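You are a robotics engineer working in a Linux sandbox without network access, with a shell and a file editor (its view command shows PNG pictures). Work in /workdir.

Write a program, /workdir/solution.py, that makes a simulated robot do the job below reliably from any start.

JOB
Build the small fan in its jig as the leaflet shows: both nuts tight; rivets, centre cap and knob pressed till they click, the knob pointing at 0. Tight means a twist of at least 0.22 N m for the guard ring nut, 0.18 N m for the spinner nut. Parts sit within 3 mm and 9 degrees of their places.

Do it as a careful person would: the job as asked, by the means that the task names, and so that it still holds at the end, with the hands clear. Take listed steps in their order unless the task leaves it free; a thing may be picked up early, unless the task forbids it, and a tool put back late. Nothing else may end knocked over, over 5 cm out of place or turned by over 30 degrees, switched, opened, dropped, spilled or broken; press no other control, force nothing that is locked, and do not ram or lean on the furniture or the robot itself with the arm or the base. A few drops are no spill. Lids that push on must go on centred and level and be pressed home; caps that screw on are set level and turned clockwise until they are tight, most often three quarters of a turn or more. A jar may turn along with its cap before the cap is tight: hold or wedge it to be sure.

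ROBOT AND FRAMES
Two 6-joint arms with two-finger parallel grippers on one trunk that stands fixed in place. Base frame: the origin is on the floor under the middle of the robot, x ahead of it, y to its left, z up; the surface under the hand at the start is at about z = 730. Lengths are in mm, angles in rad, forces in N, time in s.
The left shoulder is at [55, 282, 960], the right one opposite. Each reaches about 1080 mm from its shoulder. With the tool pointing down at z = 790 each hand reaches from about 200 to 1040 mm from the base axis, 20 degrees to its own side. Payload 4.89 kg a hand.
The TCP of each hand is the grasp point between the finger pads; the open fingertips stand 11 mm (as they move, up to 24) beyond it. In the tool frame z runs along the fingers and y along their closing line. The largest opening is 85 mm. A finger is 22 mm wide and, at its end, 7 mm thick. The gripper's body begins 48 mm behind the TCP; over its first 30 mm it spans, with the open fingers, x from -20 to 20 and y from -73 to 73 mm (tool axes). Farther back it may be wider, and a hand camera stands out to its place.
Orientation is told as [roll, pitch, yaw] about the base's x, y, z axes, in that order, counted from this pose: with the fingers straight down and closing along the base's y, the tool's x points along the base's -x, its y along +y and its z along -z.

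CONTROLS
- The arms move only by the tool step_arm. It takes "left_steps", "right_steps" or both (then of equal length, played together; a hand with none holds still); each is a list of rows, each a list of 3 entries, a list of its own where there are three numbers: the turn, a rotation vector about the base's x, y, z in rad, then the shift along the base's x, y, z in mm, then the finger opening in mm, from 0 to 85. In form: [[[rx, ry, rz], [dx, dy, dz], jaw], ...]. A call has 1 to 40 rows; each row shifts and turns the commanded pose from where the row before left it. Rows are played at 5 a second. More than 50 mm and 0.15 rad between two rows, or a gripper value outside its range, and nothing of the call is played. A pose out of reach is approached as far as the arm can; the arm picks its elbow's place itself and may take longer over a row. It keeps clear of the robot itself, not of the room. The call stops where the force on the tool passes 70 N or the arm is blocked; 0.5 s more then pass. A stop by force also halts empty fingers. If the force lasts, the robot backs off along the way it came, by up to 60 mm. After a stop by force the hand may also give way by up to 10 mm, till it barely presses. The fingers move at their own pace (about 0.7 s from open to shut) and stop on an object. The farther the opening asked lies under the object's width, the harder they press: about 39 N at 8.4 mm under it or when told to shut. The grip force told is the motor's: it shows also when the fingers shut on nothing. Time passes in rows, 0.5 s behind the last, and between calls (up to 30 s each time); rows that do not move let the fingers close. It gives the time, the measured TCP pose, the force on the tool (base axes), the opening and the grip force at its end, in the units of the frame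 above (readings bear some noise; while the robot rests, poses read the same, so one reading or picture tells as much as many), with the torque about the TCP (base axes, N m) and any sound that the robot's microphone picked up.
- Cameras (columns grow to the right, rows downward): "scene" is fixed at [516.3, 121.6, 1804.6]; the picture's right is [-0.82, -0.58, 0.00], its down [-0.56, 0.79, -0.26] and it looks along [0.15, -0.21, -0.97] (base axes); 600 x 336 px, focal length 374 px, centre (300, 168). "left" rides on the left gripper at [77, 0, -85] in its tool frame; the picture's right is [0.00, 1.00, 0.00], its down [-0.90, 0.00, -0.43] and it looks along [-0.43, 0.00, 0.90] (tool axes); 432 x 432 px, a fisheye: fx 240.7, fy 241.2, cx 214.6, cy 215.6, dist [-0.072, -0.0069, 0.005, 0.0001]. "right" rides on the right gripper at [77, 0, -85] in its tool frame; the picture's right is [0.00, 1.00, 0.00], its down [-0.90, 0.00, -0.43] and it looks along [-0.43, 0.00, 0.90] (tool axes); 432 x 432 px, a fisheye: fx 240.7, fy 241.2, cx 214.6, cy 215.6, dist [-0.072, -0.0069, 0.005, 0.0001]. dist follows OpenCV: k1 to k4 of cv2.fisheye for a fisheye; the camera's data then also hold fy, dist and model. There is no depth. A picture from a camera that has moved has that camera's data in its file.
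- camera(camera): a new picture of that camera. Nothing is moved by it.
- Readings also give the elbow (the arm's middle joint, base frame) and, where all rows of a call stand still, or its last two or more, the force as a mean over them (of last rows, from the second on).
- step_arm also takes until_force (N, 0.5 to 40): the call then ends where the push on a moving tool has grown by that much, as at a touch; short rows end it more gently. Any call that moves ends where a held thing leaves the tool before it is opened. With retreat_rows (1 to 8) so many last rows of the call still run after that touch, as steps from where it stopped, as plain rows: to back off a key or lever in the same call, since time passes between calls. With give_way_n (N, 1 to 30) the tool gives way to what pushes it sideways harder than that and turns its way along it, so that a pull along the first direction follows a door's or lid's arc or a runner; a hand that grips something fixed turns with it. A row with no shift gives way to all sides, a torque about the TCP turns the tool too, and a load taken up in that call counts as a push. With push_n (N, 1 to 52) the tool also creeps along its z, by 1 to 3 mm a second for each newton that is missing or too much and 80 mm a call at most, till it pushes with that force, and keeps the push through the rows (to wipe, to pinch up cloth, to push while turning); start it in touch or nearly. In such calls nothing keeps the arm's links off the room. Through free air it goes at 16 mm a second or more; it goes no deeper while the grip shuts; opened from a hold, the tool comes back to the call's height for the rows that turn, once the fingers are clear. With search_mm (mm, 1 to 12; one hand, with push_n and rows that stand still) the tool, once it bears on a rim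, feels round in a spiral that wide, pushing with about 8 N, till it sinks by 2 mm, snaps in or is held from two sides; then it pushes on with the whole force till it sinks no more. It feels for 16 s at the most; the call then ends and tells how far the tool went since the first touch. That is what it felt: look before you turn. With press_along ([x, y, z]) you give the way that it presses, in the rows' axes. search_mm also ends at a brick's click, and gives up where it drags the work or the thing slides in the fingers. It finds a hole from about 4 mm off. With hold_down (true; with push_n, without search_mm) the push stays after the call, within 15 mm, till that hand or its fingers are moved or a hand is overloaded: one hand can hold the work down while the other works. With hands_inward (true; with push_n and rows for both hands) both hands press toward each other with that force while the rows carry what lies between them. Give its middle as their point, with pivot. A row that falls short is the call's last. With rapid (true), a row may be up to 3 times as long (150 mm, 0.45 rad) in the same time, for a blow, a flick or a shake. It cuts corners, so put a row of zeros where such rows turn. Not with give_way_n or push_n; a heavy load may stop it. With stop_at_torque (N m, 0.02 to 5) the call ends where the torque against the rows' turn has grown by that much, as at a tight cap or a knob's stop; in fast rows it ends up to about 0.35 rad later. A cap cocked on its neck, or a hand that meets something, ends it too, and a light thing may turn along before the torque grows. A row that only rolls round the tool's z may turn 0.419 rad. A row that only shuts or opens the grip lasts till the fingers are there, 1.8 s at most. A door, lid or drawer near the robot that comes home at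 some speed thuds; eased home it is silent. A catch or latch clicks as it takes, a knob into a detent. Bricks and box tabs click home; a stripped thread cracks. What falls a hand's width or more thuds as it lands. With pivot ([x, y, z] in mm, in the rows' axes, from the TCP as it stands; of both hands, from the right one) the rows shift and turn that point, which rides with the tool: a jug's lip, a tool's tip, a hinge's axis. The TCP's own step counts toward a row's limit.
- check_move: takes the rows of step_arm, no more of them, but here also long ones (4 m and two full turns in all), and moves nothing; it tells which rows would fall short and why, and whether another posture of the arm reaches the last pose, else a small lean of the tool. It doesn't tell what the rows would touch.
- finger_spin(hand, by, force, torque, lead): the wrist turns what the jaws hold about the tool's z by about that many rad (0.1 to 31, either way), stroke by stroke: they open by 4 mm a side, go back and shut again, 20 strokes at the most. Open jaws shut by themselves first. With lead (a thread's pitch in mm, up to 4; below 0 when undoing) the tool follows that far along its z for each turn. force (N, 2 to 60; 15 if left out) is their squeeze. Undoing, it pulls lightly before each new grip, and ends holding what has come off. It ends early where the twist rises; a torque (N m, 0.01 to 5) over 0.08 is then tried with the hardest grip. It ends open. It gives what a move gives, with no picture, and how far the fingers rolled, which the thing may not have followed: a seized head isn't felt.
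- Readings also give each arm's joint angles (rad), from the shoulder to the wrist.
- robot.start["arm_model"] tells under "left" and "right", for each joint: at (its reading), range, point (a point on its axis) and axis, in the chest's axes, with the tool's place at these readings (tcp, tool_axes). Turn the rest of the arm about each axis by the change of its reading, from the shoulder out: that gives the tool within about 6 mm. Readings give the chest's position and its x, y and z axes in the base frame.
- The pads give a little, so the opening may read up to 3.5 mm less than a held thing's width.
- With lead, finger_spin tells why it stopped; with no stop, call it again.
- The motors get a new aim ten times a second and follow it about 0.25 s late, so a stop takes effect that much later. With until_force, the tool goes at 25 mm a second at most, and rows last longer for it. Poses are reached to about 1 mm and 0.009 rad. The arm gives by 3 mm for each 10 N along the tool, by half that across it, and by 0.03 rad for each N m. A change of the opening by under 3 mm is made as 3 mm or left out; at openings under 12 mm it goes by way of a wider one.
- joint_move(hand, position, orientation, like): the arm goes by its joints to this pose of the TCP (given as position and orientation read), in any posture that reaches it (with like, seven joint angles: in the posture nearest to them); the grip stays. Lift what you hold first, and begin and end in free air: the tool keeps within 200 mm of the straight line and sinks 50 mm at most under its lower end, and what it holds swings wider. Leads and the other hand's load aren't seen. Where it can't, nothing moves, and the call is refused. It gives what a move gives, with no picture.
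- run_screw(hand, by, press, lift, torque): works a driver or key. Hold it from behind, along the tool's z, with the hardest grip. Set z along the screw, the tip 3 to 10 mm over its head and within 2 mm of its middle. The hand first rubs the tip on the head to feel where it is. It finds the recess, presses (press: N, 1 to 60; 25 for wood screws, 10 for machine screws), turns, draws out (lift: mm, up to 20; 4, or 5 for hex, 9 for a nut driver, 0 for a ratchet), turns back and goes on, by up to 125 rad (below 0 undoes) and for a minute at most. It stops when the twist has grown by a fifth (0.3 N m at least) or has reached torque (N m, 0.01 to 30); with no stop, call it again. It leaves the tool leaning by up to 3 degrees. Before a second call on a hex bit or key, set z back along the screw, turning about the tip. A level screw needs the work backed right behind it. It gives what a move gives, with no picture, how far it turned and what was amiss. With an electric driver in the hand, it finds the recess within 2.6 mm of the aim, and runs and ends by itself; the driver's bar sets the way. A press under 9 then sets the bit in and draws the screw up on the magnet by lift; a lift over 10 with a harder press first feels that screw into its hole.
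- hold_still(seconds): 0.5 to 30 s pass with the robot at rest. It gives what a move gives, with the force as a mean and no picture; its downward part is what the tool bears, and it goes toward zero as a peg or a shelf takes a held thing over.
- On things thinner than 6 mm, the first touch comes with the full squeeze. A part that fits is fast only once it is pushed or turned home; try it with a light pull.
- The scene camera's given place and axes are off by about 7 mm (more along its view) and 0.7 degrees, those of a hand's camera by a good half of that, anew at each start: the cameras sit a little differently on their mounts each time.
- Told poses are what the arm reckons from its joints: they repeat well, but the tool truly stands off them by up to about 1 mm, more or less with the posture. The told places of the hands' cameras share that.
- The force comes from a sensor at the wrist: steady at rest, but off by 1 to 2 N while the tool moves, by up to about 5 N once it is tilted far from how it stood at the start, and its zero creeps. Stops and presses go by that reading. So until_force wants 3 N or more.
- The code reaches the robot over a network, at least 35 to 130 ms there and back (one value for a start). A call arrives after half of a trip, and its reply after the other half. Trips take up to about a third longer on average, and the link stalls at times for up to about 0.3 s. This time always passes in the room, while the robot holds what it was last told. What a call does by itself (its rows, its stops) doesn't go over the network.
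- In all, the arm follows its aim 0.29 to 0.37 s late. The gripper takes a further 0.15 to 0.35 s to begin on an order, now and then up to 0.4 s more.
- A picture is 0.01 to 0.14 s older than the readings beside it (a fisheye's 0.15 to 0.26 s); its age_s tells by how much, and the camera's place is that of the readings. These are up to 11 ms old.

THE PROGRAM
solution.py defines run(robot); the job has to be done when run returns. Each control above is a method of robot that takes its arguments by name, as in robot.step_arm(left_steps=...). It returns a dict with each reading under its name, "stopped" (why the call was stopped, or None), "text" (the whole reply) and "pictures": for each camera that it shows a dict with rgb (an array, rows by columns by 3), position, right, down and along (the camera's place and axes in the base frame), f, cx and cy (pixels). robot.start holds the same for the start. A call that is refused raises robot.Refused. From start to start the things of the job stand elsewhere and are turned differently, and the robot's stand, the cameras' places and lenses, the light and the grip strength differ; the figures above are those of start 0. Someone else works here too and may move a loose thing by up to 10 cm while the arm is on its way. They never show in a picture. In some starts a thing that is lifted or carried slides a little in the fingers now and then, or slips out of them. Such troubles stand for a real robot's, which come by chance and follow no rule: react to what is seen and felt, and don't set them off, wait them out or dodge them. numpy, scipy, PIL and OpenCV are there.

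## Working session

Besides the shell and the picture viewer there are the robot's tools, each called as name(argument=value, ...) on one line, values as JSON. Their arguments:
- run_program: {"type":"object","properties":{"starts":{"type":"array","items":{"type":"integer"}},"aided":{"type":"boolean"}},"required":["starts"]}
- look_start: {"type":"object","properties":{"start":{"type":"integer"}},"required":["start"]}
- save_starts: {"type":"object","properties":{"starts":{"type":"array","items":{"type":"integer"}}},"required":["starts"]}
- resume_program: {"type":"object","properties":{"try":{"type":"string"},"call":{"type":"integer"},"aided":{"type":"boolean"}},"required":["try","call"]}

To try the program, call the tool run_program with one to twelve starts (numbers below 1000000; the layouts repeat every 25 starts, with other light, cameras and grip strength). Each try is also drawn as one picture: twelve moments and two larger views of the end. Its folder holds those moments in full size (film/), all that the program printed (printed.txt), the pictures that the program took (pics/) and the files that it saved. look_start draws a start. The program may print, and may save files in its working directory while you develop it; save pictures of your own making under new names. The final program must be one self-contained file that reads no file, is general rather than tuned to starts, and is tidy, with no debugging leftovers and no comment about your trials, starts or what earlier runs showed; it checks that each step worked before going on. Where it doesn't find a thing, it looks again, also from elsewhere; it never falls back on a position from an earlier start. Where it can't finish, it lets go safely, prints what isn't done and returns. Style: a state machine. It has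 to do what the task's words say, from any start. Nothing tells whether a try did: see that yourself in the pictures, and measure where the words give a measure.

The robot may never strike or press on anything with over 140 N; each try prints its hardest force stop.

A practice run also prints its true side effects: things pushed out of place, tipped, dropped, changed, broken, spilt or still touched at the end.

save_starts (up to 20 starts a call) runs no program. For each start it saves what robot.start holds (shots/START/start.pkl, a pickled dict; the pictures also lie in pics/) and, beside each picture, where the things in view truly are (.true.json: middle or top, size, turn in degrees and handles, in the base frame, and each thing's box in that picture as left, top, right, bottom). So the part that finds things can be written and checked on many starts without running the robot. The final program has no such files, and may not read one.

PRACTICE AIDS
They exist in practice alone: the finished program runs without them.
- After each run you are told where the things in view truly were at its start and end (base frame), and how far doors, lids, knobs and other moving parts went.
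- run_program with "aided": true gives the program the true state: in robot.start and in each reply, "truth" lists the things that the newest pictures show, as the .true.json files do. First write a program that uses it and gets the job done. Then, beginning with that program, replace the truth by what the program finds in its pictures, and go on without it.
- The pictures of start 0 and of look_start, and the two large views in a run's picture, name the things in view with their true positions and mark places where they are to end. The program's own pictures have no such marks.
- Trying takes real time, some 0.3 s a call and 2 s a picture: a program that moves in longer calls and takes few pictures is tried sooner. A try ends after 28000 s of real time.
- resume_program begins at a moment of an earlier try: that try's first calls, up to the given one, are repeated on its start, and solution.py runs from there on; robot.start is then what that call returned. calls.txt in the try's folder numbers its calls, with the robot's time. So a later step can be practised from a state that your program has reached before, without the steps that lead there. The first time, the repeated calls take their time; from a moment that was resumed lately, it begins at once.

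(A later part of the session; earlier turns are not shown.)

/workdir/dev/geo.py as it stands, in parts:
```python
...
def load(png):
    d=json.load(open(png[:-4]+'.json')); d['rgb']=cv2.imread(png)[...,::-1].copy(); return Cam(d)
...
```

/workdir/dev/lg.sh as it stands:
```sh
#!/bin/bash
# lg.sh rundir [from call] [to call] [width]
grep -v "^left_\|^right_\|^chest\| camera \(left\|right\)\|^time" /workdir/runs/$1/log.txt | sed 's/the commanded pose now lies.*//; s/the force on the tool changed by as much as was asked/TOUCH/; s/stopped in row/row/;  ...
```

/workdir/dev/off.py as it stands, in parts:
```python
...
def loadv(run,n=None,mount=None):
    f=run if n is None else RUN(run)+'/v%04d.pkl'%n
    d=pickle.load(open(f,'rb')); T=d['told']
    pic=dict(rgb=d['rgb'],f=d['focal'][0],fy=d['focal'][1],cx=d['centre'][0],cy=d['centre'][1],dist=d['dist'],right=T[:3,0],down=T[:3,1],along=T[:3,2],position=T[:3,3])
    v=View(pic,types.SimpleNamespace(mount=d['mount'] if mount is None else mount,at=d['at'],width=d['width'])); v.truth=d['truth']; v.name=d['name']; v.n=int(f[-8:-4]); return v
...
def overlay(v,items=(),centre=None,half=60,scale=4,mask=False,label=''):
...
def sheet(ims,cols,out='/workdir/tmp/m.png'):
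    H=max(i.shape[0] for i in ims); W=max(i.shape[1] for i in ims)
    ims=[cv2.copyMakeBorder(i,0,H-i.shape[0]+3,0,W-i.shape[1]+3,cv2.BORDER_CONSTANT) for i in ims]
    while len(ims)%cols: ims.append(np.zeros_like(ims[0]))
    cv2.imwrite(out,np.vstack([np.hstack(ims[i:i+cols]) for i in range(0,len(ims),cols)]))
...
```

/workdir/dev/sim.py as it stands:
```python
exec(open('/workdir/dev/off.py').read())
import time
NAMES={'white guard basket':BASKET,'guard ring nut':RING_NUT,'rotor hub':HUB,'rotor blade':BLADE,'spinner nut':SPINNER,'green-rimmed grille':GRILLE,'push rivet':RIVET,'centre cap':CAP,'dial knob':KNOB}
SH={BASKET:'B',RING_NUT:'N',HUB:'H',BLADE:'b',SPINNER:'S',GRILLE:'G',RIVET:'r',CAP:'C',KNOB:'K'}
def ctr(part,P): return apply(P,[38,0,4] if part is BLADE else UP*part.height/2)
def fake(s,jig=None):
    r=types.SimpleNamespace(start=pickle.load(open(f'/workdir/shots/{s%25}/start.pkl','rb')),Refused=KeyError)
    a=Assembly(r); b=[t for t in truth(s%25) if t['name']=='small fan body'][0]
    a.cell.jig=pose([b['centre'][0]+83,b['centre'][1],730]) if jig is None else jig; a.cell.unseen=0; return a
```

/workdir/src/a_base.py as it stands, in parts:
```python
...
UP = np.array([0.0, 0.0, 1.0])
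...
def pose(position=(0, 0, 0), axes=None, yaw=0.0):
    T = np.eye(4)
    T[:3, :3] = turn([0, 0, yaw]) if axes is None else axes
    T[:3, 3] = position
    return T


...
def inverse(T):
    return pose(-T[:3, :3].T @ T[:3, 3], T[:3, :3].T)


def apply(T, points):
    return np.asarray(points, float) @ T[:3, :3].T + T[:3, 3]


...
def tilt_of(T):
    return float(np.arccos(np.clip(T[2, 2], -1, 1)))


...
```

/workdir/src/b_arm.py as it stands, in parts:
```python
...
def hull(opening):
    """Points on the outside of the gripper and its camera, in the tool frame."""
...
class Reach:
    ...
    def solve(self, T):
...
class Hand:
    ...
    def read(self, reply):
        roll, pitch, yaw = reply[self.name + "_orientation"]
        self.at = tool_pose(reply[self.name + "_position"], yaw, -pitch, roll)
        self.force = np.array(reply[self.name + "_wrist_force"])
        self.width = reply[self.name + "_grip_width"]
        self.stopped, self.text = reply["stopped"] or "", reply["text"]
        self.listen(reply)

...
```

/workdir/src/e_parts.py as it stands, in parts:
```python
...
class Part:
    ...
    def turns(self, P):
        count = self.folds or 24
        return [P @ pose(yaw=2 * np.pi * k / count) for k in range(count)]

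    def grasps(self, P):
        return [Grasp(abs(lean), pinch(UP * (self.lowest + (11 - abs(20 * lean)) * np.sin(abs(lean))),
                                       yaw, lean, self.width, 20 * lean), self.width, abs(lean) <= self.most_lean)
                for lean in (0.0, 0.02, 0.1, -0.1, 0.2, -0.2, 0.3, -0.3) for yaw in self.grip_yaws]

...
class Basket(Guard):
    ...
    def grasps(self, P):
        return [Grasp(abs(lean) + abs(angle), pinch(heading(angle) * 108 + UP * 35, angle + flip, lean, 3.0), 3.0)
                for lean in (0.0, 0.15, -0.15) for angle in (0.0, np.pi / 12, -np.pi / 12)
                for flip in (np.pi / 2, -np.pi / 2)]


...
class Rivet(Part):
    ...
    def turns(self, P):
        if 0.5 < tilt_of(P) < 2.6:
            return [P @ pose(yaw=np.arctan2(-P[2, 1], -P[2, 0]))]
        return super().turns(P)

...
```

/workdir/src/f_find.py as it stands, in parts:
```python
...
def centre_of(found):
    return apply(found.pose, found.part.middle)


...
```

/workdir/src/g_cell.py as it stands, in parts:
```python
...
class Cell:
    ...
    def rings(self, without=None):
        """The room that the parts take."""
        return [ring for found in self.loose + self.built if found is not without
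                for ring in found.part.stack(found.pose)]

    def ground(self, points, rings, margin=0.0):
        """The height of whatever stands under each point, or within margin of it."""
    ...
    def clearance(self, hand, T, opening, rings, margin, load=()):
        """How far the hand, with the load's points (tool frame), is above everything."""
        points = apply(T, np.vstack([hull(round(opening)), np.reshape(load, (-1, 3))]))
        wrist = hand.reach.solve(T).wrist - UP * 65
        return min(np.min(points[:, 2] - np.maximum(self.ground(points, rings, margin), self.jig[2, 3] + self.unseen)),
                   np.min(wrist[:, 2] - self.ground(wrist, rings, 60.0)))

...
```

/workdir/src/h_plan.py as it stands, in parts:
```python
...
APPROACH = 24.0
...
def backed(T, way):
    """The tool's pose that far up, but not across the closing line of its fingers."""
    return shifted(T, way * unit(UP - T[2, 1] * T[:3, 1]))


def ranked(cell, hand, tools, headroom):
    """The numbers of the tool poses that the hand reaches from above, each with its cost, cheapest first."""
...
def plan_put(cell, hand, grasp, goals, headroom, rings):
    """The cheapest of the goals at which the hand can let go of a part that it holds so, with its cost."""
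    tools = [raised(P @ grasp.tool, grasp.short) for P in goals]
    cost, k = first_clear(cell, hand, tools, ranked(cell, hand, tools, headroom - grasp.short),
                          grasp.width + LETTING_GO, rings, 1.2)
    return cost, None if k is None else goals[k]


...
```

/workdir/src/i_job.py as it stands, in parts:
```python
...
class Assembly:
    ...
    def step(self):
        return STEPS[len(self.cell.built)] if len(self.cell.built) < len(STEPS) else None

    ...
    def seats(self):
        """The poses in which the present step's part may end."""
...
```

```bash
cd /workdir && grep -n "DONE" runs/022_start103/log.txt | cut -c1-220; dev/lg.sh 022_start103 330 620 260 | grep -v "^   off aim" | grep -E "^(STATE (insert|press_home|recover|lay_down|put_back|hand_over)|SETBACK|PLAN|EXAM|HELD|DONE|FIT)|push_n|until_force" | cut -c1-250 | head -150
```

```text
73:DONE 0 t127 basket@[0.4, -0.1, 109.0] t0 err[-0.2, -0.1, 0.2] truetilt 0 dyaw -1 fan [0. 0.] 0.0 [([734.0, -8.0, 800.0], -90.0)]
147:DONE 1 t275 guard ring nut@[0.8, 0.5, 94.0] t0 err[1.3, 0.5, 0.2] truetilt 0 dyaw 0 fan [0.8 0.5] 0.5 [([734.0, -8.0, 800.0], -89.0)]
186:DONE 2 t317 hub@[1.0, 1.0, 114.0] t0 err[1.4, 0.9, 0.2] truetilt 0 dyaw 1 fan [0.6 0.8] 0.8 [([734.0, -8.0, 800.0], -89.0)]
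227:DONE 3 t367 blade@[-25.3, 45.4, 111.8] t0 err[0.1, 0.3, 3.1] truetilt 6 dyaw -1 fan [0.5 1.4] 0.7 [([734.0, -8.0, 800.0], -89.0)]
271:DONE 4 t417 blade@[-25.1, -43.9, 112.2] t0 err[1.4, 2.0, 2.4] truetilt 5 dyaw -1 fan [0.7 1.3] 0.7 [([734.0, -8.0, 800.0], -89.0)]
312:DONE 5 t458 blade@[51.8, 2.1, 112.4] t0 err[-0.8, 1.1, 2.7] truetilt 4 dyaw -0 fan [0.6 1.4] 0.8 [([734.0, -8.0, 800.0], -89.0)]
406:DONE 6 t634 spinner nut@[1.5, 1.4, 133.5] t0 err[0.9, 0.4, 0.7] truetilt 0 dyaw 0 fan [1.2 1.3] 0.8 [([734.0, -8.0, 800.0], -89.0)]
447:DONE 7 t684 grille@[1.7, 2.1, 149.0] t0 err[0.1, 1.0, 0.2] truetilt 0 dyaw 0 fan [1.2 1.3] 0.8 [([734.0, -8.0, 800.0], -89.0)]
FIT examine [330, 332] share 0.55 [-0.32, -4.45, 0.32, 0.04, -0.01, -0.0]
EXAM choose_grasp 0.55 rivet@[87.8, -86.8, 134.8] t2 err[0.3, -2.7, -1.9] truetilt 7 dyaw 0
PLAN right cost 0.40 w 14 open 28 pick 8/-43 put 9/-29 seat
FIT pick [335] share 0.59 [0.68, 3.44, -0.06, -0.0, -0.0, -0.0]
#337 t756 R  7r d[0.3, 0.4, -13.8] j28 {'until_force': 5.0}-> 906.5,-91.7,894.5 o 0.04,-0.143,-0.527 F 1.2,0.2,0.4 T 0,0.19,0.02 w 28.7/0 
FIT in_hand [341] share 0.60 [0.82, 1.23, -0.09, 0.0, -0.01, -0.01]
FIT follow_fan [341] share 0.55 [-0.57, 0.74, -0.29, 0.0, 0.0, 0.0]
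HELD rivet@[88.6, -79.6, 153.2] t0 err[1.1, 1.5, -2.5] truetilt 4 dyaw 0 vs plan [-0.86, 1.4, 0.31, -0.0, -0.0, 0.01]
STATE insert n 341 t761
#343 t765 R  13r d[0.0, 0.0, -18.5] j0 {'until_force': 4.0}-> 905.4,-88.1,900.2 o -0.005,-0.14,-0.251 F 1.5,0.1,1.4 T 0.05,0.24,0.02 w 13.9/44 row 9: TOUCH; 
#344 t772 R  7r d[0.0, 0.0, 0.0] j0 {'push_n': 8.0, 'press_along': [0, 0, -1], 'search_mm': 3.5}-> 908.3,-89.8,894.3 o -0.012,-0.145,-0.249 F 0.3,0.6,1.3 T -0.07,0.18,0.01 w 13.5/43 the right tool went since the first touch: [3.0, -1.7, -6.1] | row 7
STATE press_home n 346 t775
#348 t780 R  9r d[0.0, 0.0, -13.0] j0 {'until_force': 4.0}-> 911.7,-87.9,904.8 o 0,-0.241,0.262 F 1.3,0.6,0.8 T -0.02,0.21,0.03 w 0/32 row 7: TOUCH; 
#349 t782 R  7r d[0.0, 0.0, 0.0] j0 {'push_n': 30.0, 'press_along': [0, 0, -1]}-> 913,-86.7,904.1 o 0.003,-0.259,0.262 F 0.6,3.5,30.1 T 0.06,0.27,0.01 w 0/33 
#350 t784 R  5r d[0.0, 0.0, 0.0] j0 {'push_n': 2.0, 'press_along': [0, 0, -1]}-> 911.5,-88.3,904.5 o 0,-0.244,0.262 F 1,1,2.9 T -0.04,0.19,0.01 w 0/34 
#351 t786 R  7r d[0.0, 0.0, 0.0] j0 {'push_n': 51.0, 'press_along': [0, 0, -1]}-> 913.8,-85,903.7 o 0.003,-0.272,0.262 F 3.5,6.3,49.5 T 0.11,0.32,0 w 0/33 
#352 t788 R  5r d[0.0, 0.0, 0.0] j0 {'push_n': 2.0, 'press_along': [0, 0, -1]}-> 912.3,-88.1,904.5 o 0.002,-0.244,0.262 F 0.7,1.2,5 T 0.02,0.23,0.01 w 0/33 
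#353 t790 R  7r d[0.0, 0.0, 0.0] j0 {'push_n': 52.0, 'press_along': [0, 0, -1]}-> 914.9,-85.5,903.6 o 0.004,-0.274,0.262 F 4.8,6.7,50.6 T 0.08,0.25,-0.02 w 0/33 
#354 t792 R  5r d[0.0, 0.0, 0.0] j0 {'push_n': 2.0, 'press_along': [0, 0, -1]}-> 911.5,-88.2,904.7 o 0,-0.244,0.262 F 1.1,1.3,4.8 T -0.05,0.24,-0.01 w 0/33 
SETBACK press_home 355 it did not click
STATE recover n 355 t794
FIT examine [361, 363] share 0.40 [-7.77, -3.78, 7.83, -0.03, -0.08, -0.0]
EXAM find 2.00 rivet@[90.3, -82.1, 134.5] t0 err[1.8, 2.0, -2.3] truetilt 8 dyaw 0
EXAM choose_grasp 0.96 rivet@[-150.4, -377.7, 33.7] t179 err[0.6, 1.1, 11.0] truetilt 0 dyaw 0
PLAN right cost 0.62 w 14 open 28 pick 5/64 put 57/24 board
FIT pick [370] share 0.55 [0.74, 0.97, -0.05, 0.0, -0.0, 0.0]
#372 t822 R  7r d[0.1, 0.0, -13.9] j28 {'until_force': 5.0}-> 663.7,-390.8,779.3 o -0.012,-0.096,0.914 F 0.8,-0.1,-0.2 T 0.05,0.13,0.03 w 28.1/0 
STATE lay_down n 374 t826
FIT in_hand [376] share 0.40 [-0.58, -0.06, 0.41, 0.0, 0.0, 0.0]
#378 t834 R  12r d[0.0, 0.0, -18.0] j0 {'until_force': 4.0}-> 758.1,-333.6,763.8 o -0.014,0.99,0.775 F 0,-0.8,-0.3 T 0.05,0.1,0 w 13.5/43 row 12: TOUCH; 
EXAM choose_grasp 0.82 rivet@[-71.8, -338.5, 15.8] t92 err[0.1, 0.4, 0.0] truetilt 91 dyaw 0
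PLAN right cost 0.46 w 6 open 20 pick 0/-132 put 47/-78 left hand
FIT pick [388] share 0.71 [-0.52, 0.56, -0.08, 0.0, -0.0, 0.01]
#390 t857 R  7r d[0.0, 0.0, -14.0] j20 {'until_force': 5.0}-> 737.5,-353.3,765.6 o -0.002,0.003,-2.401 F 0.5,-0.5,-0.1 T 0.1,0.1,0.03 w 19.1/0 
STATE hand_over n 392 t861
FIT in_hand [394] share 0.62 [0.09, 0.14, -0.01, 0.0, 0.0, -0.0]
#398 t876 L  7r d[-0.1, -9.8, -10.0] j28 {'until_force': 5.0}-> 719.4,-159.3,943.7 o -0.001,-0.783,-1.572 F 1.6,-1.2,2.1 T 0.31,0.22,-0.16 w 27.7/0 
FIT in_hand [404] share 0.25 [-0.09, 0.54, -0.08, -0.0, -0.0, 0.0]
FIT follow_fan [404] share 0.68 [2.05, -3.44, 0.24, -0.0, 0.0, -0.0]
HELD rivet@[-87.2, 87.0, 153.3] t0 err[0.1, -0.2, 0.5] truetilt 0 dyaw 0 vs plan [0.0, 0.0, 0.0, 0.0, 0.0, 0.0]
STATE insert n 404 t890
#406 t894 L  13r d[0.0, 0.0, -18.5] j0 {'until_force': 4.0}-> 733.2,76.9,898.6 o -0.002,0,-0.525 F -1.2,0.4,1.3 T -0.02,-0.03,0.01 w 13.5/43 row 8: TOUCH; 
#407 t896 L  7r d[0.0, 0.0, 0.0] j0 {'push_n': 8.0, 'press_along': [0, 0, -1], 'search_mm': 3.5}-> 732.1,77.1,891.7 o -0.002,-0.002,-0.525 F -0.7,0.2,1.9 T -0.01,-0.01,0.01 w 13.5/43 the left tool went since the first touch: [-0.9, 0.4, -6.5] | row 7
FIT examine [412, 414] share 0.65 [1.54, 0.78, 4.36, 0.09, -0.03, -0.12]
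EXAM choose_grasp 0.65 rivet@[-85.0, 83.9, 138.8] t5 err[1.3, -0.2, 5.0] truetilt 0 dyaw 0
PLAN right cost 0.53 w 14 open 28 pick 9/-65 put 9/-29 seat
FIT pick [418] share 0.57 [-3.74, 5.4, -0.03, -0.0, -0.0, -0.0]
#420 t924 R  8r d[0.8, 1.1, -14.0] j28 {'until_force': 5.0}-> 729.7,79.6,898.9 o 0.091,-0.128,-0.651 F 0.8,0.6,0 T -0.06,0.11,0.01 w 28.1/0 
SETBACK pick 421 the fingers are 0.0 mm apart, not on the part
STATE recover n 421 t925
FIT examine [427, 429] share 0.61 [0.42, 0.63, -2.43, -0.0, -0.02, 0.03]
EXAM choose_grasp 0.61 rivet@[-84.9, 84.6, 136.4] t6 err[1.4, 0.4, 2.6] truetilt 0 dyaw 0
PLAN right cost 0.55 w 14 open 28 pick 9/-79 put 9/-29 seat
FIT pick [433] share 0.50 [-2.36, 4.35, -0.03, 0.0, -0.0, -0.0]
#436 t962 R  7r d[1.2, 0.9, -13.8] j28 {'until_force': 5.0}-> 729.3,79.1,895.4 o 0.097,-0.126,-0.89 F 1.2,0.6,0.1 T -0.05,0.19,0.01 w 28.1/0 
SETBACK pick 437 the fingers are 0.0 mm apart, not on the part
STATE recover n 437 t963
SETBACK recover 440 the right hand was held up: row 3: the held thing left the tool; the commanded pose is now the measured one
STATE recover n 440 t967
FIT examine [446, 448] share 0.67 [2.53, 3.44, -6.01, 0.02, -0.02, -0.07]
EXAM choose_grasp 0.67 rivet@[-82.7, 87.8, 130.3] t8 err[1.6, 1.6, -1.4] truetilt 0 dyaw 0
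SETBACK choose_grasp 448 no grasp fits
STATE recover n 448 t984
EXAM choose_grasp 0.70 rivet@[-215.9, -363.6, 15.8] t91 err[1.0, 2.1, 0.1] truetilt 91 dyaw 0
PLAN right cost 2.07 w 23 open 27 pick 0/4 put 0/5 board
FIT pick [457] share 0.58 [0.42, -0.53, -0.01, 0.0, -0.0, 0.01]
#459 t1011 R  7r d[0.0, 0.1, -13.9] j27 {'until_force': 5.0}-> 597.7,-371.6,767.4 o 0.002,0.002,-0.07 F 0.6,-0.2,0.6 T 0.05,0.11,0.02 w 26.7/0 
STATE lay_down n 461 t1014
FIT in_hand [463] share 0.63 [-0.3, 0.93, -0.12, 0.0, 0.0, 0.01]
#465 t1022 R  12r d[0.0, 0.0, -18.0] j0 {'until_force': 4.0}-> 742.4,-339.5,767.2 o 0,-0.001,-0.011 F 0.2,0,0.4 T 0.03,0.05,0.03 w 24.1/42 row 12: TOUCH; 
EXAM choose_grasp 0.65 rivet@[-71.4, -330.5, 15.8] t93 err[0.5, 2.4, 0.0] truetilt 91 dyaw 0
PLAN right cost 0.43 w 6 open 20 pick 0/95 put 48/-78 left hand
FIT pick [475] share 0.52 [0.25, 0.31, -0.08, -0.0, -0.0, -0.01]
#477 t1043 R  8r d[-0.1, 0.0, -14.0] j20 {'until_force': 5.0}-> 747.4,-324.6,765.4 o 0.002,0,1.595 F 0.1,0.3,0.5 T -0.04,0.03,0.01 w 20.5/0 
STATE hand_over n 479 t1047
FIT in_hand [481] share 0.63 [-0.12, 1.59, 1.36, -0.0, -0.0, 0.0]
#485 t1066 L  8r d[0.3, -9.9, -10.0] j28 {'until_force': 5.0}-> 718,-157.6,944.5 o 0.012,-0.775,-1.572 F 2,-1,1.6 T 0.25,0.27,-0.19 w 28.4/0 
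FIT in_hand [491] share 0.00 [0.0, 0.0, 0.0, 0.0, 0.0, -0.0]
FIT follow_fan [491] share 0.61 [1.11, 0.27, 0.09, -0.0, 0.0, -0.01]
HELD rivet@[-83.9, 83.7, 155.8] t0 err[-0.6, 0.5, 0.0] truetilt 1 dyaw 0 vs plan [0.0, 0.0, 0.0, 0.0, 0.0, 0.0]
STATE insert n 491 t1080
#497 t1089 L  13r d[0.0, 0.0, -18.5] j0 {'until_force': 4.0}-> 735.5,79.7,905 o 0,0.016,-0.536 F 0.5,-1.3,1.9 T 0.1,-0.07,0.02 w 13.5/43 row 3: TOUCH; 
#498 t1100 L  7r d[0.0, 0.0, 0.0] j0 {'push_n': 8.0, 'press_along': [0, 0, -1], 'search_mm': 3.5}-> 740.8,84.7,898.6 o 0.007,0.019,-0.536 F 0,-0.6,2.8 T -0.03,0.03,0.01 w 13.5/43 the left tool went since the first touch: [6.0, 4.4, -5.9] | row 7: it 
SETBACK insert 498 it stands 8.3 mm above its seat
STATE recover n 498 t1100
FIT in_hand [502] share 0.00 [0.0, 0.0, 0.0, -0.0, -0.0, 0.0]
FIT follow_fan [502] share 0.62 [-0.44, 0.51, 0.1, -0.0, 0.0, -0.0]
HELD rivet@[-81.7, 85.1, 152.8] t0 err[-0.4, 0.9, -10.0] truetilt 2 dyaw 0 vs plan [0.0, 0.0, 0.0, 0.0, 0.0, 0.0]
STATE insert n 502 t1105
#504 t1108 L  13r d[0.0, 0.0, -18.5] j0 {'until_force': 4.0}-> 735.8,78.5,904.7 o 0.002,0.002,-0.536 F -0.5,-0.3,1.5 T 0.04,-0.04,0 w 13.5/42 row 5: TOUCH; 
#505 t1126 L  7r d[0.0, 0.0, 0.0] j0 {'push_n': 8.0, 'press_along': [0, 0, -1], 'search_mm': 3.5}-> 735.9,78.9,904.6 o 0.002,0,-0.529 F -4,2.8,10.9 T -0.09,-0.03,-0.01 w 13.5/42 the left tool went since the first touch: [0.1, 0.3, 0.0]
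#506 t1127 L  5r d[0.0, 0.0, 0.0] j0 {'push_n': 2.0, 'press_along': [0, 0, -1]}-> 736.3,78.5,904.7 o 0.002,0,-0.538 F -0.7,0,3.2 T 0,-0.08,0 w 13.5/43 
SETBACK insert 506 it stands 14.4 mm above its seat
STATE recover n 506 t1127
STATE put_back n 508 t1131
STATE lay_down n 508 t1131
FIT in_hand [510] share 0.00 [0.0, -0.0, 0.0, -0.0, 0.0, -0.0]
#512 t1138 L  12r d[0.0, 0.0, -18.0] j0 {'until_force': 4.0}-> 747.2,151.7,774.7 o -0.004,0.002,-0.78 F -0.4,-0.8,0.9 T 0.1,-0.04,0.01 w 13.5/43 
```

```bash
cd /workdir && grep -c "left the tool" runs/0{18,19,20,21,22}*/log.txt; grep -B3 "left the tool" runs/0{18,19,20,21,22}*/log.txt | grep -v "off aim" | cut -c1-260 | head -60; grep SETBACK runs/022*/log.txt | cut -c1-170
```

```text
runs/018_start28/log.txt:0
runs/018_start34/log.txt:0
runs/018_start36/log.txt:0
runs/018_start39/log.txt:0
runs/018_start44/log.txt:0
runs/018_start48/log.txt:0
runs/019_start10/log.txt:0
runs/019_start2/log.txt:2
runs/019_start9/log.txt:0
runs/020_start2/log.txt:0
runs/021_start2/log.txt:0
runs/022_start100/log.txt:0
runs/022_start101/log.txt:0
runs/022_start102/log.txt:0
runs/022_start103/log.txt:2
runs/022_start107/log.txt:2
runs/022_start114/log.txt:0
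runs/019_start2/log.txt-#316 t988 R  1r d[0.0, 0.0, 0.0] j0 -> 666.1,-341.6,781.7 o -0.023,-0.611,-0.134 F 0.4,-0.7,0.8 T 0.08,0.05,0.05 w 13.6/39 
runs/019_start2/log.txt-#317 t990 R  8r d[0.0, 0.0, 32.0] j0 -> 665.6,-341.8,813 o -0.023,-0.611,-0.134 F 0.6,-0.8,0 T 0.07,0.04,0.05 w 13.6/39 
runs/019_start2/log.txt-STATE carry n 317 t990
runs/019_start2/log.txt:#318 t993 R  27r d[278.8, 421.2, 99.3] j0 -> 755.1,-205.6,850.5 o -0.021,-0.579,0.073 F 0.4,-1,0.3 T 0.08,0.01,0.08 w 0/30 stopped in row 8 (right hand): the held thing left the tool; the commanded pose is now the measured one
runs/019_start2/log.txt:SETBACK carry 318 the right hand was held up: stopped in row 8 (right hand): the held thing left the tool; the commanded pose is now the measured one
--
runs/022_start103/log.txt-#439 t966 R  1r d[0.0, 0.0, 0.0] j0 -> 728.9,79.2,898.3 o 0.098,-0.124,-0.89 F -0.7,-0.1,3.4 T -0.05,0.22,0 w 0/33 
runs/022_start103/log.txt:#440 t967 R  7r d[0.0, 0.0, 26.0] j0 -> 730,78.5,906.8 o 0.098,-0.125,-0.89 F 1,0.3,-0.1 T -0.01,0.14,-0.01 w 0/34 stopped in row 3 (right hand): the held thing left the tool; the commanded pose is now the measured one
runs/022_start103/log.txt:SETBACK recover 440 the right hand was held up: stopped in row 3 (right hand): the held thing left the tool; the commanded pose is now the measured one
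--
runs/022_start107/log.txt-#191 t416 R  1r d[0.0, 0.0, 0.0] j0 -> 578.8,-320.2,782.1 o 0.059,0.016,-0.021 F -0.4,0.1,0 T 0,-0.07,0.01 w 3.2/41 
runs/022_start107/log.txt-#192 t419 R  8r d[0.0, 0.0, 32.0] j0 -> 579.5,-320.4,813.9 o 0.059,0.016,-0.021 F -0.2,0.2,-0.9 T -0.01,-0.02,-0.02 w 3.2/41 
runs/022_start107/log.txt-STATE carry n 192 t419
runs/022_start107/log.txt:#193 t421 R  24r d[170.7, 231.8, 81.4] j0 -> 644.2,-231.5,848.8 o 0.019,0.032,-0.811 F -0.4,-0.4,-0.3 T 0.06,-0.07,-0.02 w 0/37 stopped in row 9 (right hand): the held thing left the tool; the commanded pose is now the measured one
runs/022_start107/log.txt:SETBACK carry 193 the right hand was held up: stopped in row 9 (right hand): the held thing left the tool; the commanded pose is now the measured one
runs/022_start100/log.txt:SETBACK pick 65 the fingers met something on the way down
runs/022_start100/log.txt:SETBACK pick 78 the fingers met something on the way down
runs/022_start100/log.txt:SETBACK pick 91 the fingers met something on the way down
runs/022_start100/log.txt:SETBACK pick 104 the fingers met something on the way down
runs/022_start100/log.txt:SETBACK pick 117 the fingers met something on the way down
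runs/022_start100/log.txt:SETBACK pick 130 the fingers met something on the way down
runs/022_start100/log.txt:SETBACK pick 143 the fingers met something on the way down
runs/022_start100/log.txt:SETBACK pick 156 the fingers met something on the way down
runs/022_start101/log.txt:SETBACK survey 25 the pictures of the jig do not agree
runs/022_start101/log.txt:SETBACK survey 49 the pictures of the jig do not agree
runs/022_start101/log.txt:SETBACK survey 73 the pictures of the jig do not agree
runs/022_start102/log.txt:SETBACK choose_grasp 144 no grasp fits
runs/022_start102/log.txt:SETBACK choose_grasp 237 no grasp fits
runs/022_start102/log.txt:SETBACK choose_grasp 241 no grasp fits
runs/022_start102/log.txt:SETBACK choose_grasp 245 no grasp fits
runs/022_start102/log.txt:SETBACK choose_grasp 249 no grasp fits
runs/022_start102/log.txt:SETBACK choose_grasp 253 no grasp fits
runs/022_start102/log.txt:SETBACK choose_grasp 257 no grasp fits
runs/022_start102/log.txt:SETBACK choose_grasp 261 no grasp fits
runs/022_start102/log.txt:SETBACK choose_grasp 265 no grasp fits
runs/022_start102/log.txt:SETBACK choose_grasp 269 no grasp fits
runs/022_start103/log.txt:SETBACK press_home 324 it did not click
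runs/022_start103/log.txt:SETBACK press_home 355 it did not click
runs/022_start103/log.txt:SETBACK pick 421 the fingers are 0.0 mm apart, not on the part
runs/022_start103/log.txt:SETBACK pick 437 the fingers are 0.0 mm apart, not on the part
runs/022_start103/log.txt:SETBACK recover 440 the right hand was held up: stopped in row 3 (right hand): the held thing left the tool; the commanded pose is now the measu
runs/022_start103/log.txt:SETBACK choose_grasp 448 no grasp fits
runs/022_start103/log.txt:SETBACK insert 498 it stands 8.3 mm above its seat
runs/022_start103/log.txt:SETBACK insert 506 it stands 14.4 mm above its seat
runs/022_start107/log.txt:SETBACK carry 193 the right hand was held up: stopped in row 9 (right hand): the held thing left the tool; the commanded pose is now the measure
runs/022_start114/log.txt:SETBACK inspect 158 it does not sit true in its seat
runs/022_start114/log.txt:SETBACK inspect 184 it does not sit true in its seat
runs/022_start114/log.txt:SETBACK examine 419 the right hand was held up: stopped in row 33 (right hand): the force on the tool passed its limit at 214 N (the readings ar
runs/022_start114/log.txt:SETBACK examine 423 the right hand was held up: stopped in row 26 (right hand): the force on the tool passed its limit at 175 N (the readings ar
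runs/022_start114/log.txt:SETBACK examine 427 the right hand was held up: stopped in row 26 (right hand): the force on the tool passed its limit at 219 N (the readings ar
runs/022_start114/log.txt:SETBACK examine 431 the right hand was held up: stopped in row 26 (right hand): the force on the tool passed its limit at 194 N (the readings ar
runs/022_start114/log.txt:SETBACK examine 435 the right hand was held up: stopped in row 26 (right hand): the force on the tool passed its limit at 216 N (the readings ar
runs/022_start114/log.txt:SETBACK examine 439 the right hand was held up: stopped in row 26 (right hand): the force on the tool passed its limit at 154 N (the readings ar
runs/022_start114/log.txt:SETBACK examine 443 the right hand was held up: stopped in row 26 (right hand): the force on the tool passed its limit at 161 N (the readings ar
runs/022_start114/log.txt:SETBACK examine 447 the right hand was held up: stopped in row 26 (right hand): the force on the tool passed its limit at 188 N (the readings ar
runs/022_start114/log.txt:SETBACK examine 451 the right hand was held up: stopped in row 26 (right hand): the force on the tool passed its limit at 199 N (the readings ar
```

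```bash
cd /workdir && cat >> dev/sim.py <<'E'
PARTS={p.name:p for p in SH}; TN={v:k for k,v in NAMES.items()}
def ck(run,n):
    class U(pickle.Unpickler):
        def persistent_load(s,k): return types.SimpleNamespace(Refused=KeyError) if k=='spy' else PARTS[k[5:]] if k.startswith('part:') else globals()[k]
    return U(open('/workdir/runs/%s/ck%04d.pkl'%(run,n),'rb')).load()[0]
def inj(a,P): return apply(inverse(a.cell.jig),P[:3,3] if np.ndim(P)==2 else P).round(1)
E
cat > tmp/t.py <<'E'
exec(open('/workdir/dev/sim.py').read())
for n in (144,237):
    a=ck('022_start102',n); c=a.cell; f=a.found; print(n,f.part.name,inj(a,f.pose),np.degrees(tilt_of(f.pose)),f.pose[:3,2],c.jig[:3,3])
    R=c.rings(without=f)
    for h in (c.left,c.right):
        for g in f.part.grasps(f.pose):
            picks=[P@g.tool for P in f.part.turns(f.pose)]
            o=ranked(c,h,picks,APPROACH)
            cl=[min(c.clearance(h,backed(picks[k],w),g.width+4,R,0.7) for w in (0,10)) for _,k in o]
            pc,goal=plan_put(c,h,g,a.seats(),a.step.entry,R)
            tools=[P@g.tool for P in a.seats()]
            print(h.name,'%.2f'%g.cost,g.builds,len(o),np.round(max(cl),1) if cl else None,'put',pc,'stretch %.0f'%max(h.reach.solve(T).stretch for T in tools),'clear %.1f'%max(c.clearance(h,T,g.width+8,R,1.2) for T in tools))
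E
python3 tmp/t.py
```

```text
144 blade [-212.7 -181.6   16.9] 3.6492720412479827 [ 0.   -0.06  1.  ] [869.4   -7.22 730.29]
left 0.00 True 1 -6.2 put 0.17061596774777832 stretch 27 clear 21.5
left 0.08 True 1 -6.2 put 0.3869265770369312 stretch 8 clear 22.5
left 0.16 True 1 -6.5 put inf stretch 2 clear 7.7
left 0.24 True 1 -6.8 put 0.18894428010897307 stretch 20 clear 7.2
right 0.00 True 1 -6.2 put 0.1425143071268934 stretch 33 clear 21.5
right 0.08 True 1 -6.2 put 0.32264322556927066 stretch 14 clear 22.5
right 0.16 True 1 -6.5 put 0.28239169255947044 stretch 8 clear 7.7
right 0.24 True 1 -6.8 put 0.11649542611823187 stretch 27 clear 7.2
237 spinner nut [-234.1  328.1    5.5] 16.217118666163838 [-0.27 -0.08  0.96] [869.4   -7.22 730.29]
left 0.00 True 22 -22.7 put inf stretch -7 clear 7.8
left 0.02 True 22 -22.4 put inf stretch -1 clear 7.8
left 0.10 False 22 -21.1 put 0.14796378612415004 stretch 19 clear 7.8
left 0.10 False 22 -21.1 put 0.31028666290779616 stretch 19 clear 7.8
left 0.20 False 22 -19.4 put 0.06561132625842428 stretch 44 clear 7.8
left 0.20 False 22 -19.4 put 0.20522728249461183 stretch 44 clear 7.8
left 0.30 False 22 -18.3 put 0.09562677937969248 stretch 68 clear 7.8
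left 0.30 False 22 -18.3 put 0.21526409271077265 stretch 68 clear 7.8
right 0.00 True 22 -22.7 put inf stretch -0 clear 7.8
right 0.02 True 22 -22.4 put inf stretch 5 clear 7.8
right 0.10 False 22 -21.1 put 0.08187082687301844 stretch 25 clear 7.8
right 0.10 False 22 -21.1 put 0.2480500094481328 stretch 25 clear 7.8
right 0.20 False 21 -19.4 put 0.06293976839314229 stretch 51 clear 7.8
right 0.20 False 19 -19.4 put 0.18620055163025986 stretch 51 clear 7.8
right 0.30 False 17 -20.1 put 0.09294830985249898 stretch 75 clear 7.8
right 0.30 False 15 -20.1 put 0.19866598732057977 stretch 75 clear 7.8
```

```bash
cd /workdir && cat > tmp/t.py <<'E'
exec(open('/workdir/dev/sim.py').read())
for n in (144,237):
    a=ck('022_start102',n); c=a.cell; f=a.found
    print([(x.part.name,round(float(x.trust),2),inj(a,centre_of(x)).tolist(),round(np.degrees(tilt_of(x.pose)))) for x in c.loose])
v=loadv('/workdir/runs/022_start102',237)
for t in v.truth: print(t['name'],inj(a,np.array(t['centre'])),t['yaw'],t['tilt'])
sheet([overlay(loadv('/workdir/runs/022_start102',n),[(x.part.outline,x.pose) for x in ck('022_start102',n).cell.loose],scale=2) for n in (144,237)],2)
E
python3 tmp/t.py
```

```text
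[('rivet', 1.0, [-150.4, -377.9, 28.0], 1), ('rivet', 1.0, [-195.3, -335.2, 28.0], 2), ('blade', 0.93, [-159.4, -260.7, 21.8], 2), ('rivet', 0.91, [-242.4, -370.1, 7.0], 179), ('rivet', 0.89, [-142.8, -314.0, 16.1], 90), ('blade', 0.82, [-159.7, -105.2, 21.9], 1), ('centre cap', 0.77, [-191.3, 401.8, 17.0], 1), ('knob', 0.7, [-119.5, 329.1, 17.0], 2), ('spinner nut', 0.6, [-235.4, 324.2, 16.7], 18), ('blade', 0.1, [-159.7, -183.9, 21.3], 4)]
[('rivet', 1.0, [-195.0, -335.1, 29.4], 175), ('rivet', 0.79, [-242.6, -370.5, 6.9], 177), ('centre cap', 0.77, [-191.3, 401.8, 17.0], 1), ('rivet', 0.73, [-142.1, -312.5, 15.7], 92), ('knob', 0.7, [-119.5, 329.1, 17.0], 2), ('spinner nut', 0.1, [-236.9, 327.3, 15.6], 16)]
white guard basket [ -0.4  -0.8 108.7] -179.0 0
rotor hub [ -1.4   0.2 113.7] -89.0 0
rotor blade [-27.4  45.2 109.7] 121.0 5
rotor blade [ 51.6   1.2 109.7] 1.0 4
rotor blade [-26.4 -45.8 109.7] -119.0 4
green-rimmed grille [  23.4 -340.8   29.7] -86.0 0
guard ring nut [-0.4 -0.8 93.7] -137.0 0
spinner nut [-238.2  327.3   15.7] 129.0 17
push rivet [-196.6 -335.7   22.7] -90.0 0
push rivet [-147.6 -312.7   15.7] 85.0 91
push rivet [-239.6 -367.7    6.7] 128.0 91
push rivet [-151.6 -378.7   22.7] -90.0 0
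centre cap [-193.2  402.3   15.7] -179.0 21
dial knob [-121.2  328.3   16.7] -59.0 0
small fan body [-84.4  -0.7  69.7] -89.0 0
fan jig board [-56.4  -0.8  61.7] -90.0 0
```

View /workdir/tmp/m.png

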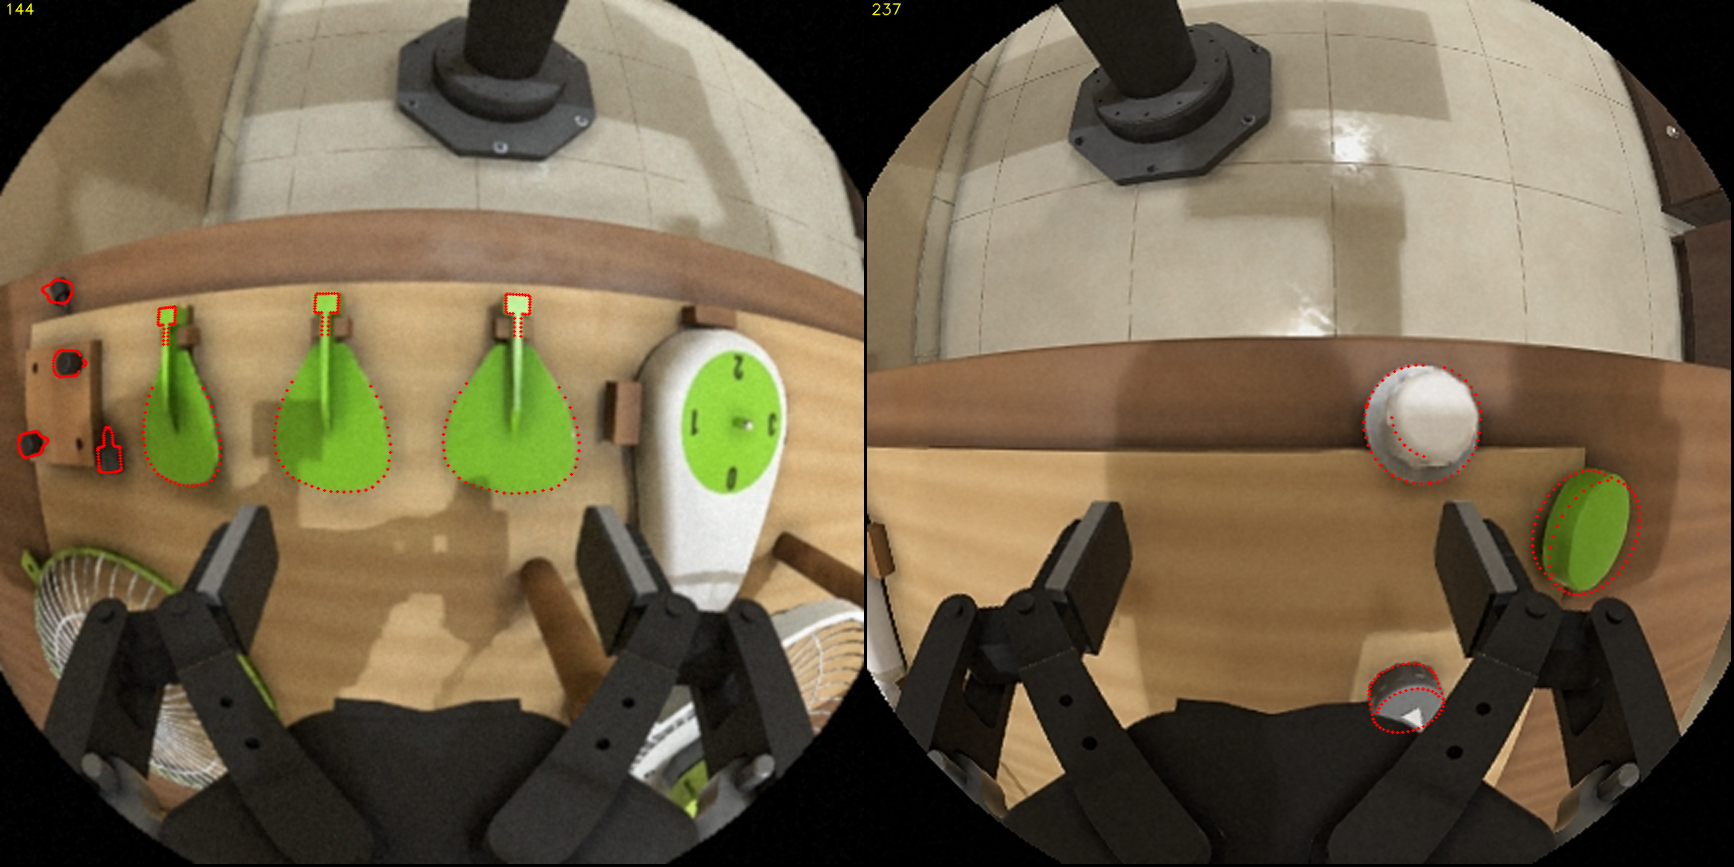

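```bash
cd /workdir && grep LOOSE runs/022*/log.txt | cut -c1-520; cat > tmp/t.py <<'E'
exec(open('/workdir/dev/sim.py').read())
for n in (144,237):
    a=ck('022_start102',n); c=a.cell; f=a.found; c.loose=[x for x in c.loose if x.trust!=0.1]
    R=c.rings(without=f)
    for h in (c.left,c.right):
        for g in f.part.grasps(f.pose):
            picks=[P@g.tool for P in f.part.turns(f.pose)]
            o=ranked(c,h,picks,APPROACH)
            cl=[min(c.clearance(h,backed(picks[k],w),g.width+4,R,0.7) for w in (0,10)) for _,k in o]
            print(h.name,'%.2f'%g.cost,g.builds,len(o),np.round(max(cl),1) if cl else None)
    T=picks[0] if n==144 else f.pose@f.part.grasps(f.pose)[0].tool
    pts=apply(T,hull(round(g.width+4))); gap=pts[:,2]-c.ground(pts,R,0.7); k=np.argsort(gap)[:3]; print(hull(round(g.width+4))[k],inj(a,pts[k[0]]),gap[k])
    w=c.left.reach.solve(T).wrist-UP*65; print(w[:,2]-c.ground(w,R,60))
E
python3 tmp/t.py
```

```text
runs/022_start100/log.txt:LOOSE [('rivet', 1.0, [-151.0, -335.0]), ('rivet', 1.0, [-151.0, -377.0]), ('hub', 0.98, [-152.0, 190.0]), ('blade', 0.91, [-161.0, -183.0]), ('rivet', 0.91, [-221.0, -342.0]), ('rivet', 0.91, [-170.0, -412.0]), ('blade', 0.89, [-160.0, -105.0]), ('knob', 0.87, [-171.0, 255.0]), ('guard ring nut', 0.82, [-128.0, 103.0]), ('centre cap', 0.82, [-167.0, 408.0]), ('blade', 0.82, [-160.0, -261.0]), ('basket', 0.81, [1.0, 271.0]), ('grille', 0.8, [-1.0, -269.0]), ('spinner nut', 0.54, [-234.0, 2
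runs/022_start102/log.txt:LOOSE [('rivet', 1.0, [-150.0, -378.0]), ('rivet', 1.0, [-195.0, -335.0]), ('hub', 0.97, [-170.0, 175.0]), ('knob', 0.94, [-120.0, 329.0]), ('basket', 0.93, [63.0, 341.0]), ('guard ring nut', 0.91, [-170.0, 99.0]), ('blade', 0.91, [-160.0, -184.0]), ('rivet', 0.91, [-242.0, -370.0]), ('rivet', 0.89, [-143.0, -314.0]), ('blade', 0.83, [-160.0, -106.0]), ('blade', 0.79, [-159.0, -262.0]), ('centre cap', 0.77, [-191.0, 402.0]), ('spinner nut', 0.49, [-235.0, 327.0])]
runs/022_start103/log.txt:LOOSE [('rivet', 1.0, [-151.0, -377.0]), ('rivet', 1.0, [-151.0, -335.0]), ('blade', 0.92, [-160.0, -183.0]), ('rivet', 0.91, [-215.0, -369.0]), ('rivet', 0.88, [-218.0, -333.0]), ('hub', 0.83, [-237.0, 132.0]), ('blade', 0.83, [-160.0, -261.0]), ('centre cap', 0.82, [-205.0, 352.0]), ('blade', 0.79, [-160.0, -105.0]), ('guard ring nut', 0.75, [-169.0, 113.0]), ('basket', 0.65, [27.0, 293.0]), ('knob', 0.58, [-224.0, 273.0]), ('rivet', 0.55, [-250.0, -439.0])]
runs/022_start107/log.txt:LOOSE [('spinner nut', 0.93, [-170.0, 246.0]), ('blade', 0.92, [-160.0, -106.0]), ('rivet', 0.91, [-204.0, -314.0]), ('rivet', 0.9, [-128.0, -334.0]), ('blade', 0.89, [-161.0, -184.0]), ('rivet', 0.89, [-224.0, -351.0]), ('knob', 0.86, [-170.0, 305.0]), ('hub', 0.84, [-213.0, 167.0]), ('blade', 0.8, [-160.0, -262.0]), ('guard ring nut', 0.79, [-170.0, 99.0]), ('rivet', 0.75, [-130.0, -372.0]), ('basket', 0.66, [11.0, 374.0]), ('centre cap', 0.65, [-229.0, 356.0])]
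runs/022_start114/log.txt:LOOSE [('rivet', 1.0, [-150.0, -335.0]), ('rivet', 1.0, [-150.0, -377.0]), ('rivet', 1.0, [-195.0, -335.0]), ('centre cap', 1.0, [-170.0, 365.0]), ('hub', 0.91, [-202.0, 173.0]), ('blade', 0.91, [-160.0, -183.0]), ('blade', 0.89, [-160.0, -105.0]), ('knob', 0.88, [-170.0, 305.0]), ('spinner nut', 0.83, [-170.0, 246.0]), ('basket', 0.83, [16.0, 251.0]), ('grille', 0.82, [-0.0, -270.0]), ('blade', 0.82, [-159.0, -261.0]), ('guard ring nut', 0.79, [-204.0, 102.0]), ('rivet', 0.5, [-197.0, -40
left 0.00 True 1 0.9
left 0.08 True 1 0.6
left 0.16 True 1 0.3
left 0.24 True 1 -0.1
right 0.00 True 1 0.9
right 0.08 True 1 0.6
right 0.16 True 1 0.3
right 0.24 True 1 -0.1
[[11.  -7.  24.1]
 [11.  -3.5 24.1]
 [11.   3.5 24.1]] [-200.6 -189.6   24.9] [-0.05  0.17  0.61]
[196.38 936.63 160.34]
left 0.00 True 22 7.1
left 0.02 True 22 7.2
left 0.10 False 22 7.6
left 0.10 False 22 8.2
left 0.20 False 22 8.3
left 0.20 False 22 10.3
left 0.30 False 22 10.3
left 0.30 False 22 13.0
right 0.00 True 22 7.1
right 0.02 True 22 7.4
right 0.10 False 22 8.2
right 0.10 False 22 8.2
right 0.20 False 21 10.3
right 0.20 False 19 10.3
right 0.30 False 17 11.2
right 0.30 False 15 11.2
[[-11.  -24.5  22.8]
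 [-11.  -21.   22.8]
 [-11.  -17.5  22.8]] [-221.5  305.1   14.7] [5.69 5.82 5.96]
[201.89 905.24 905.24]
```

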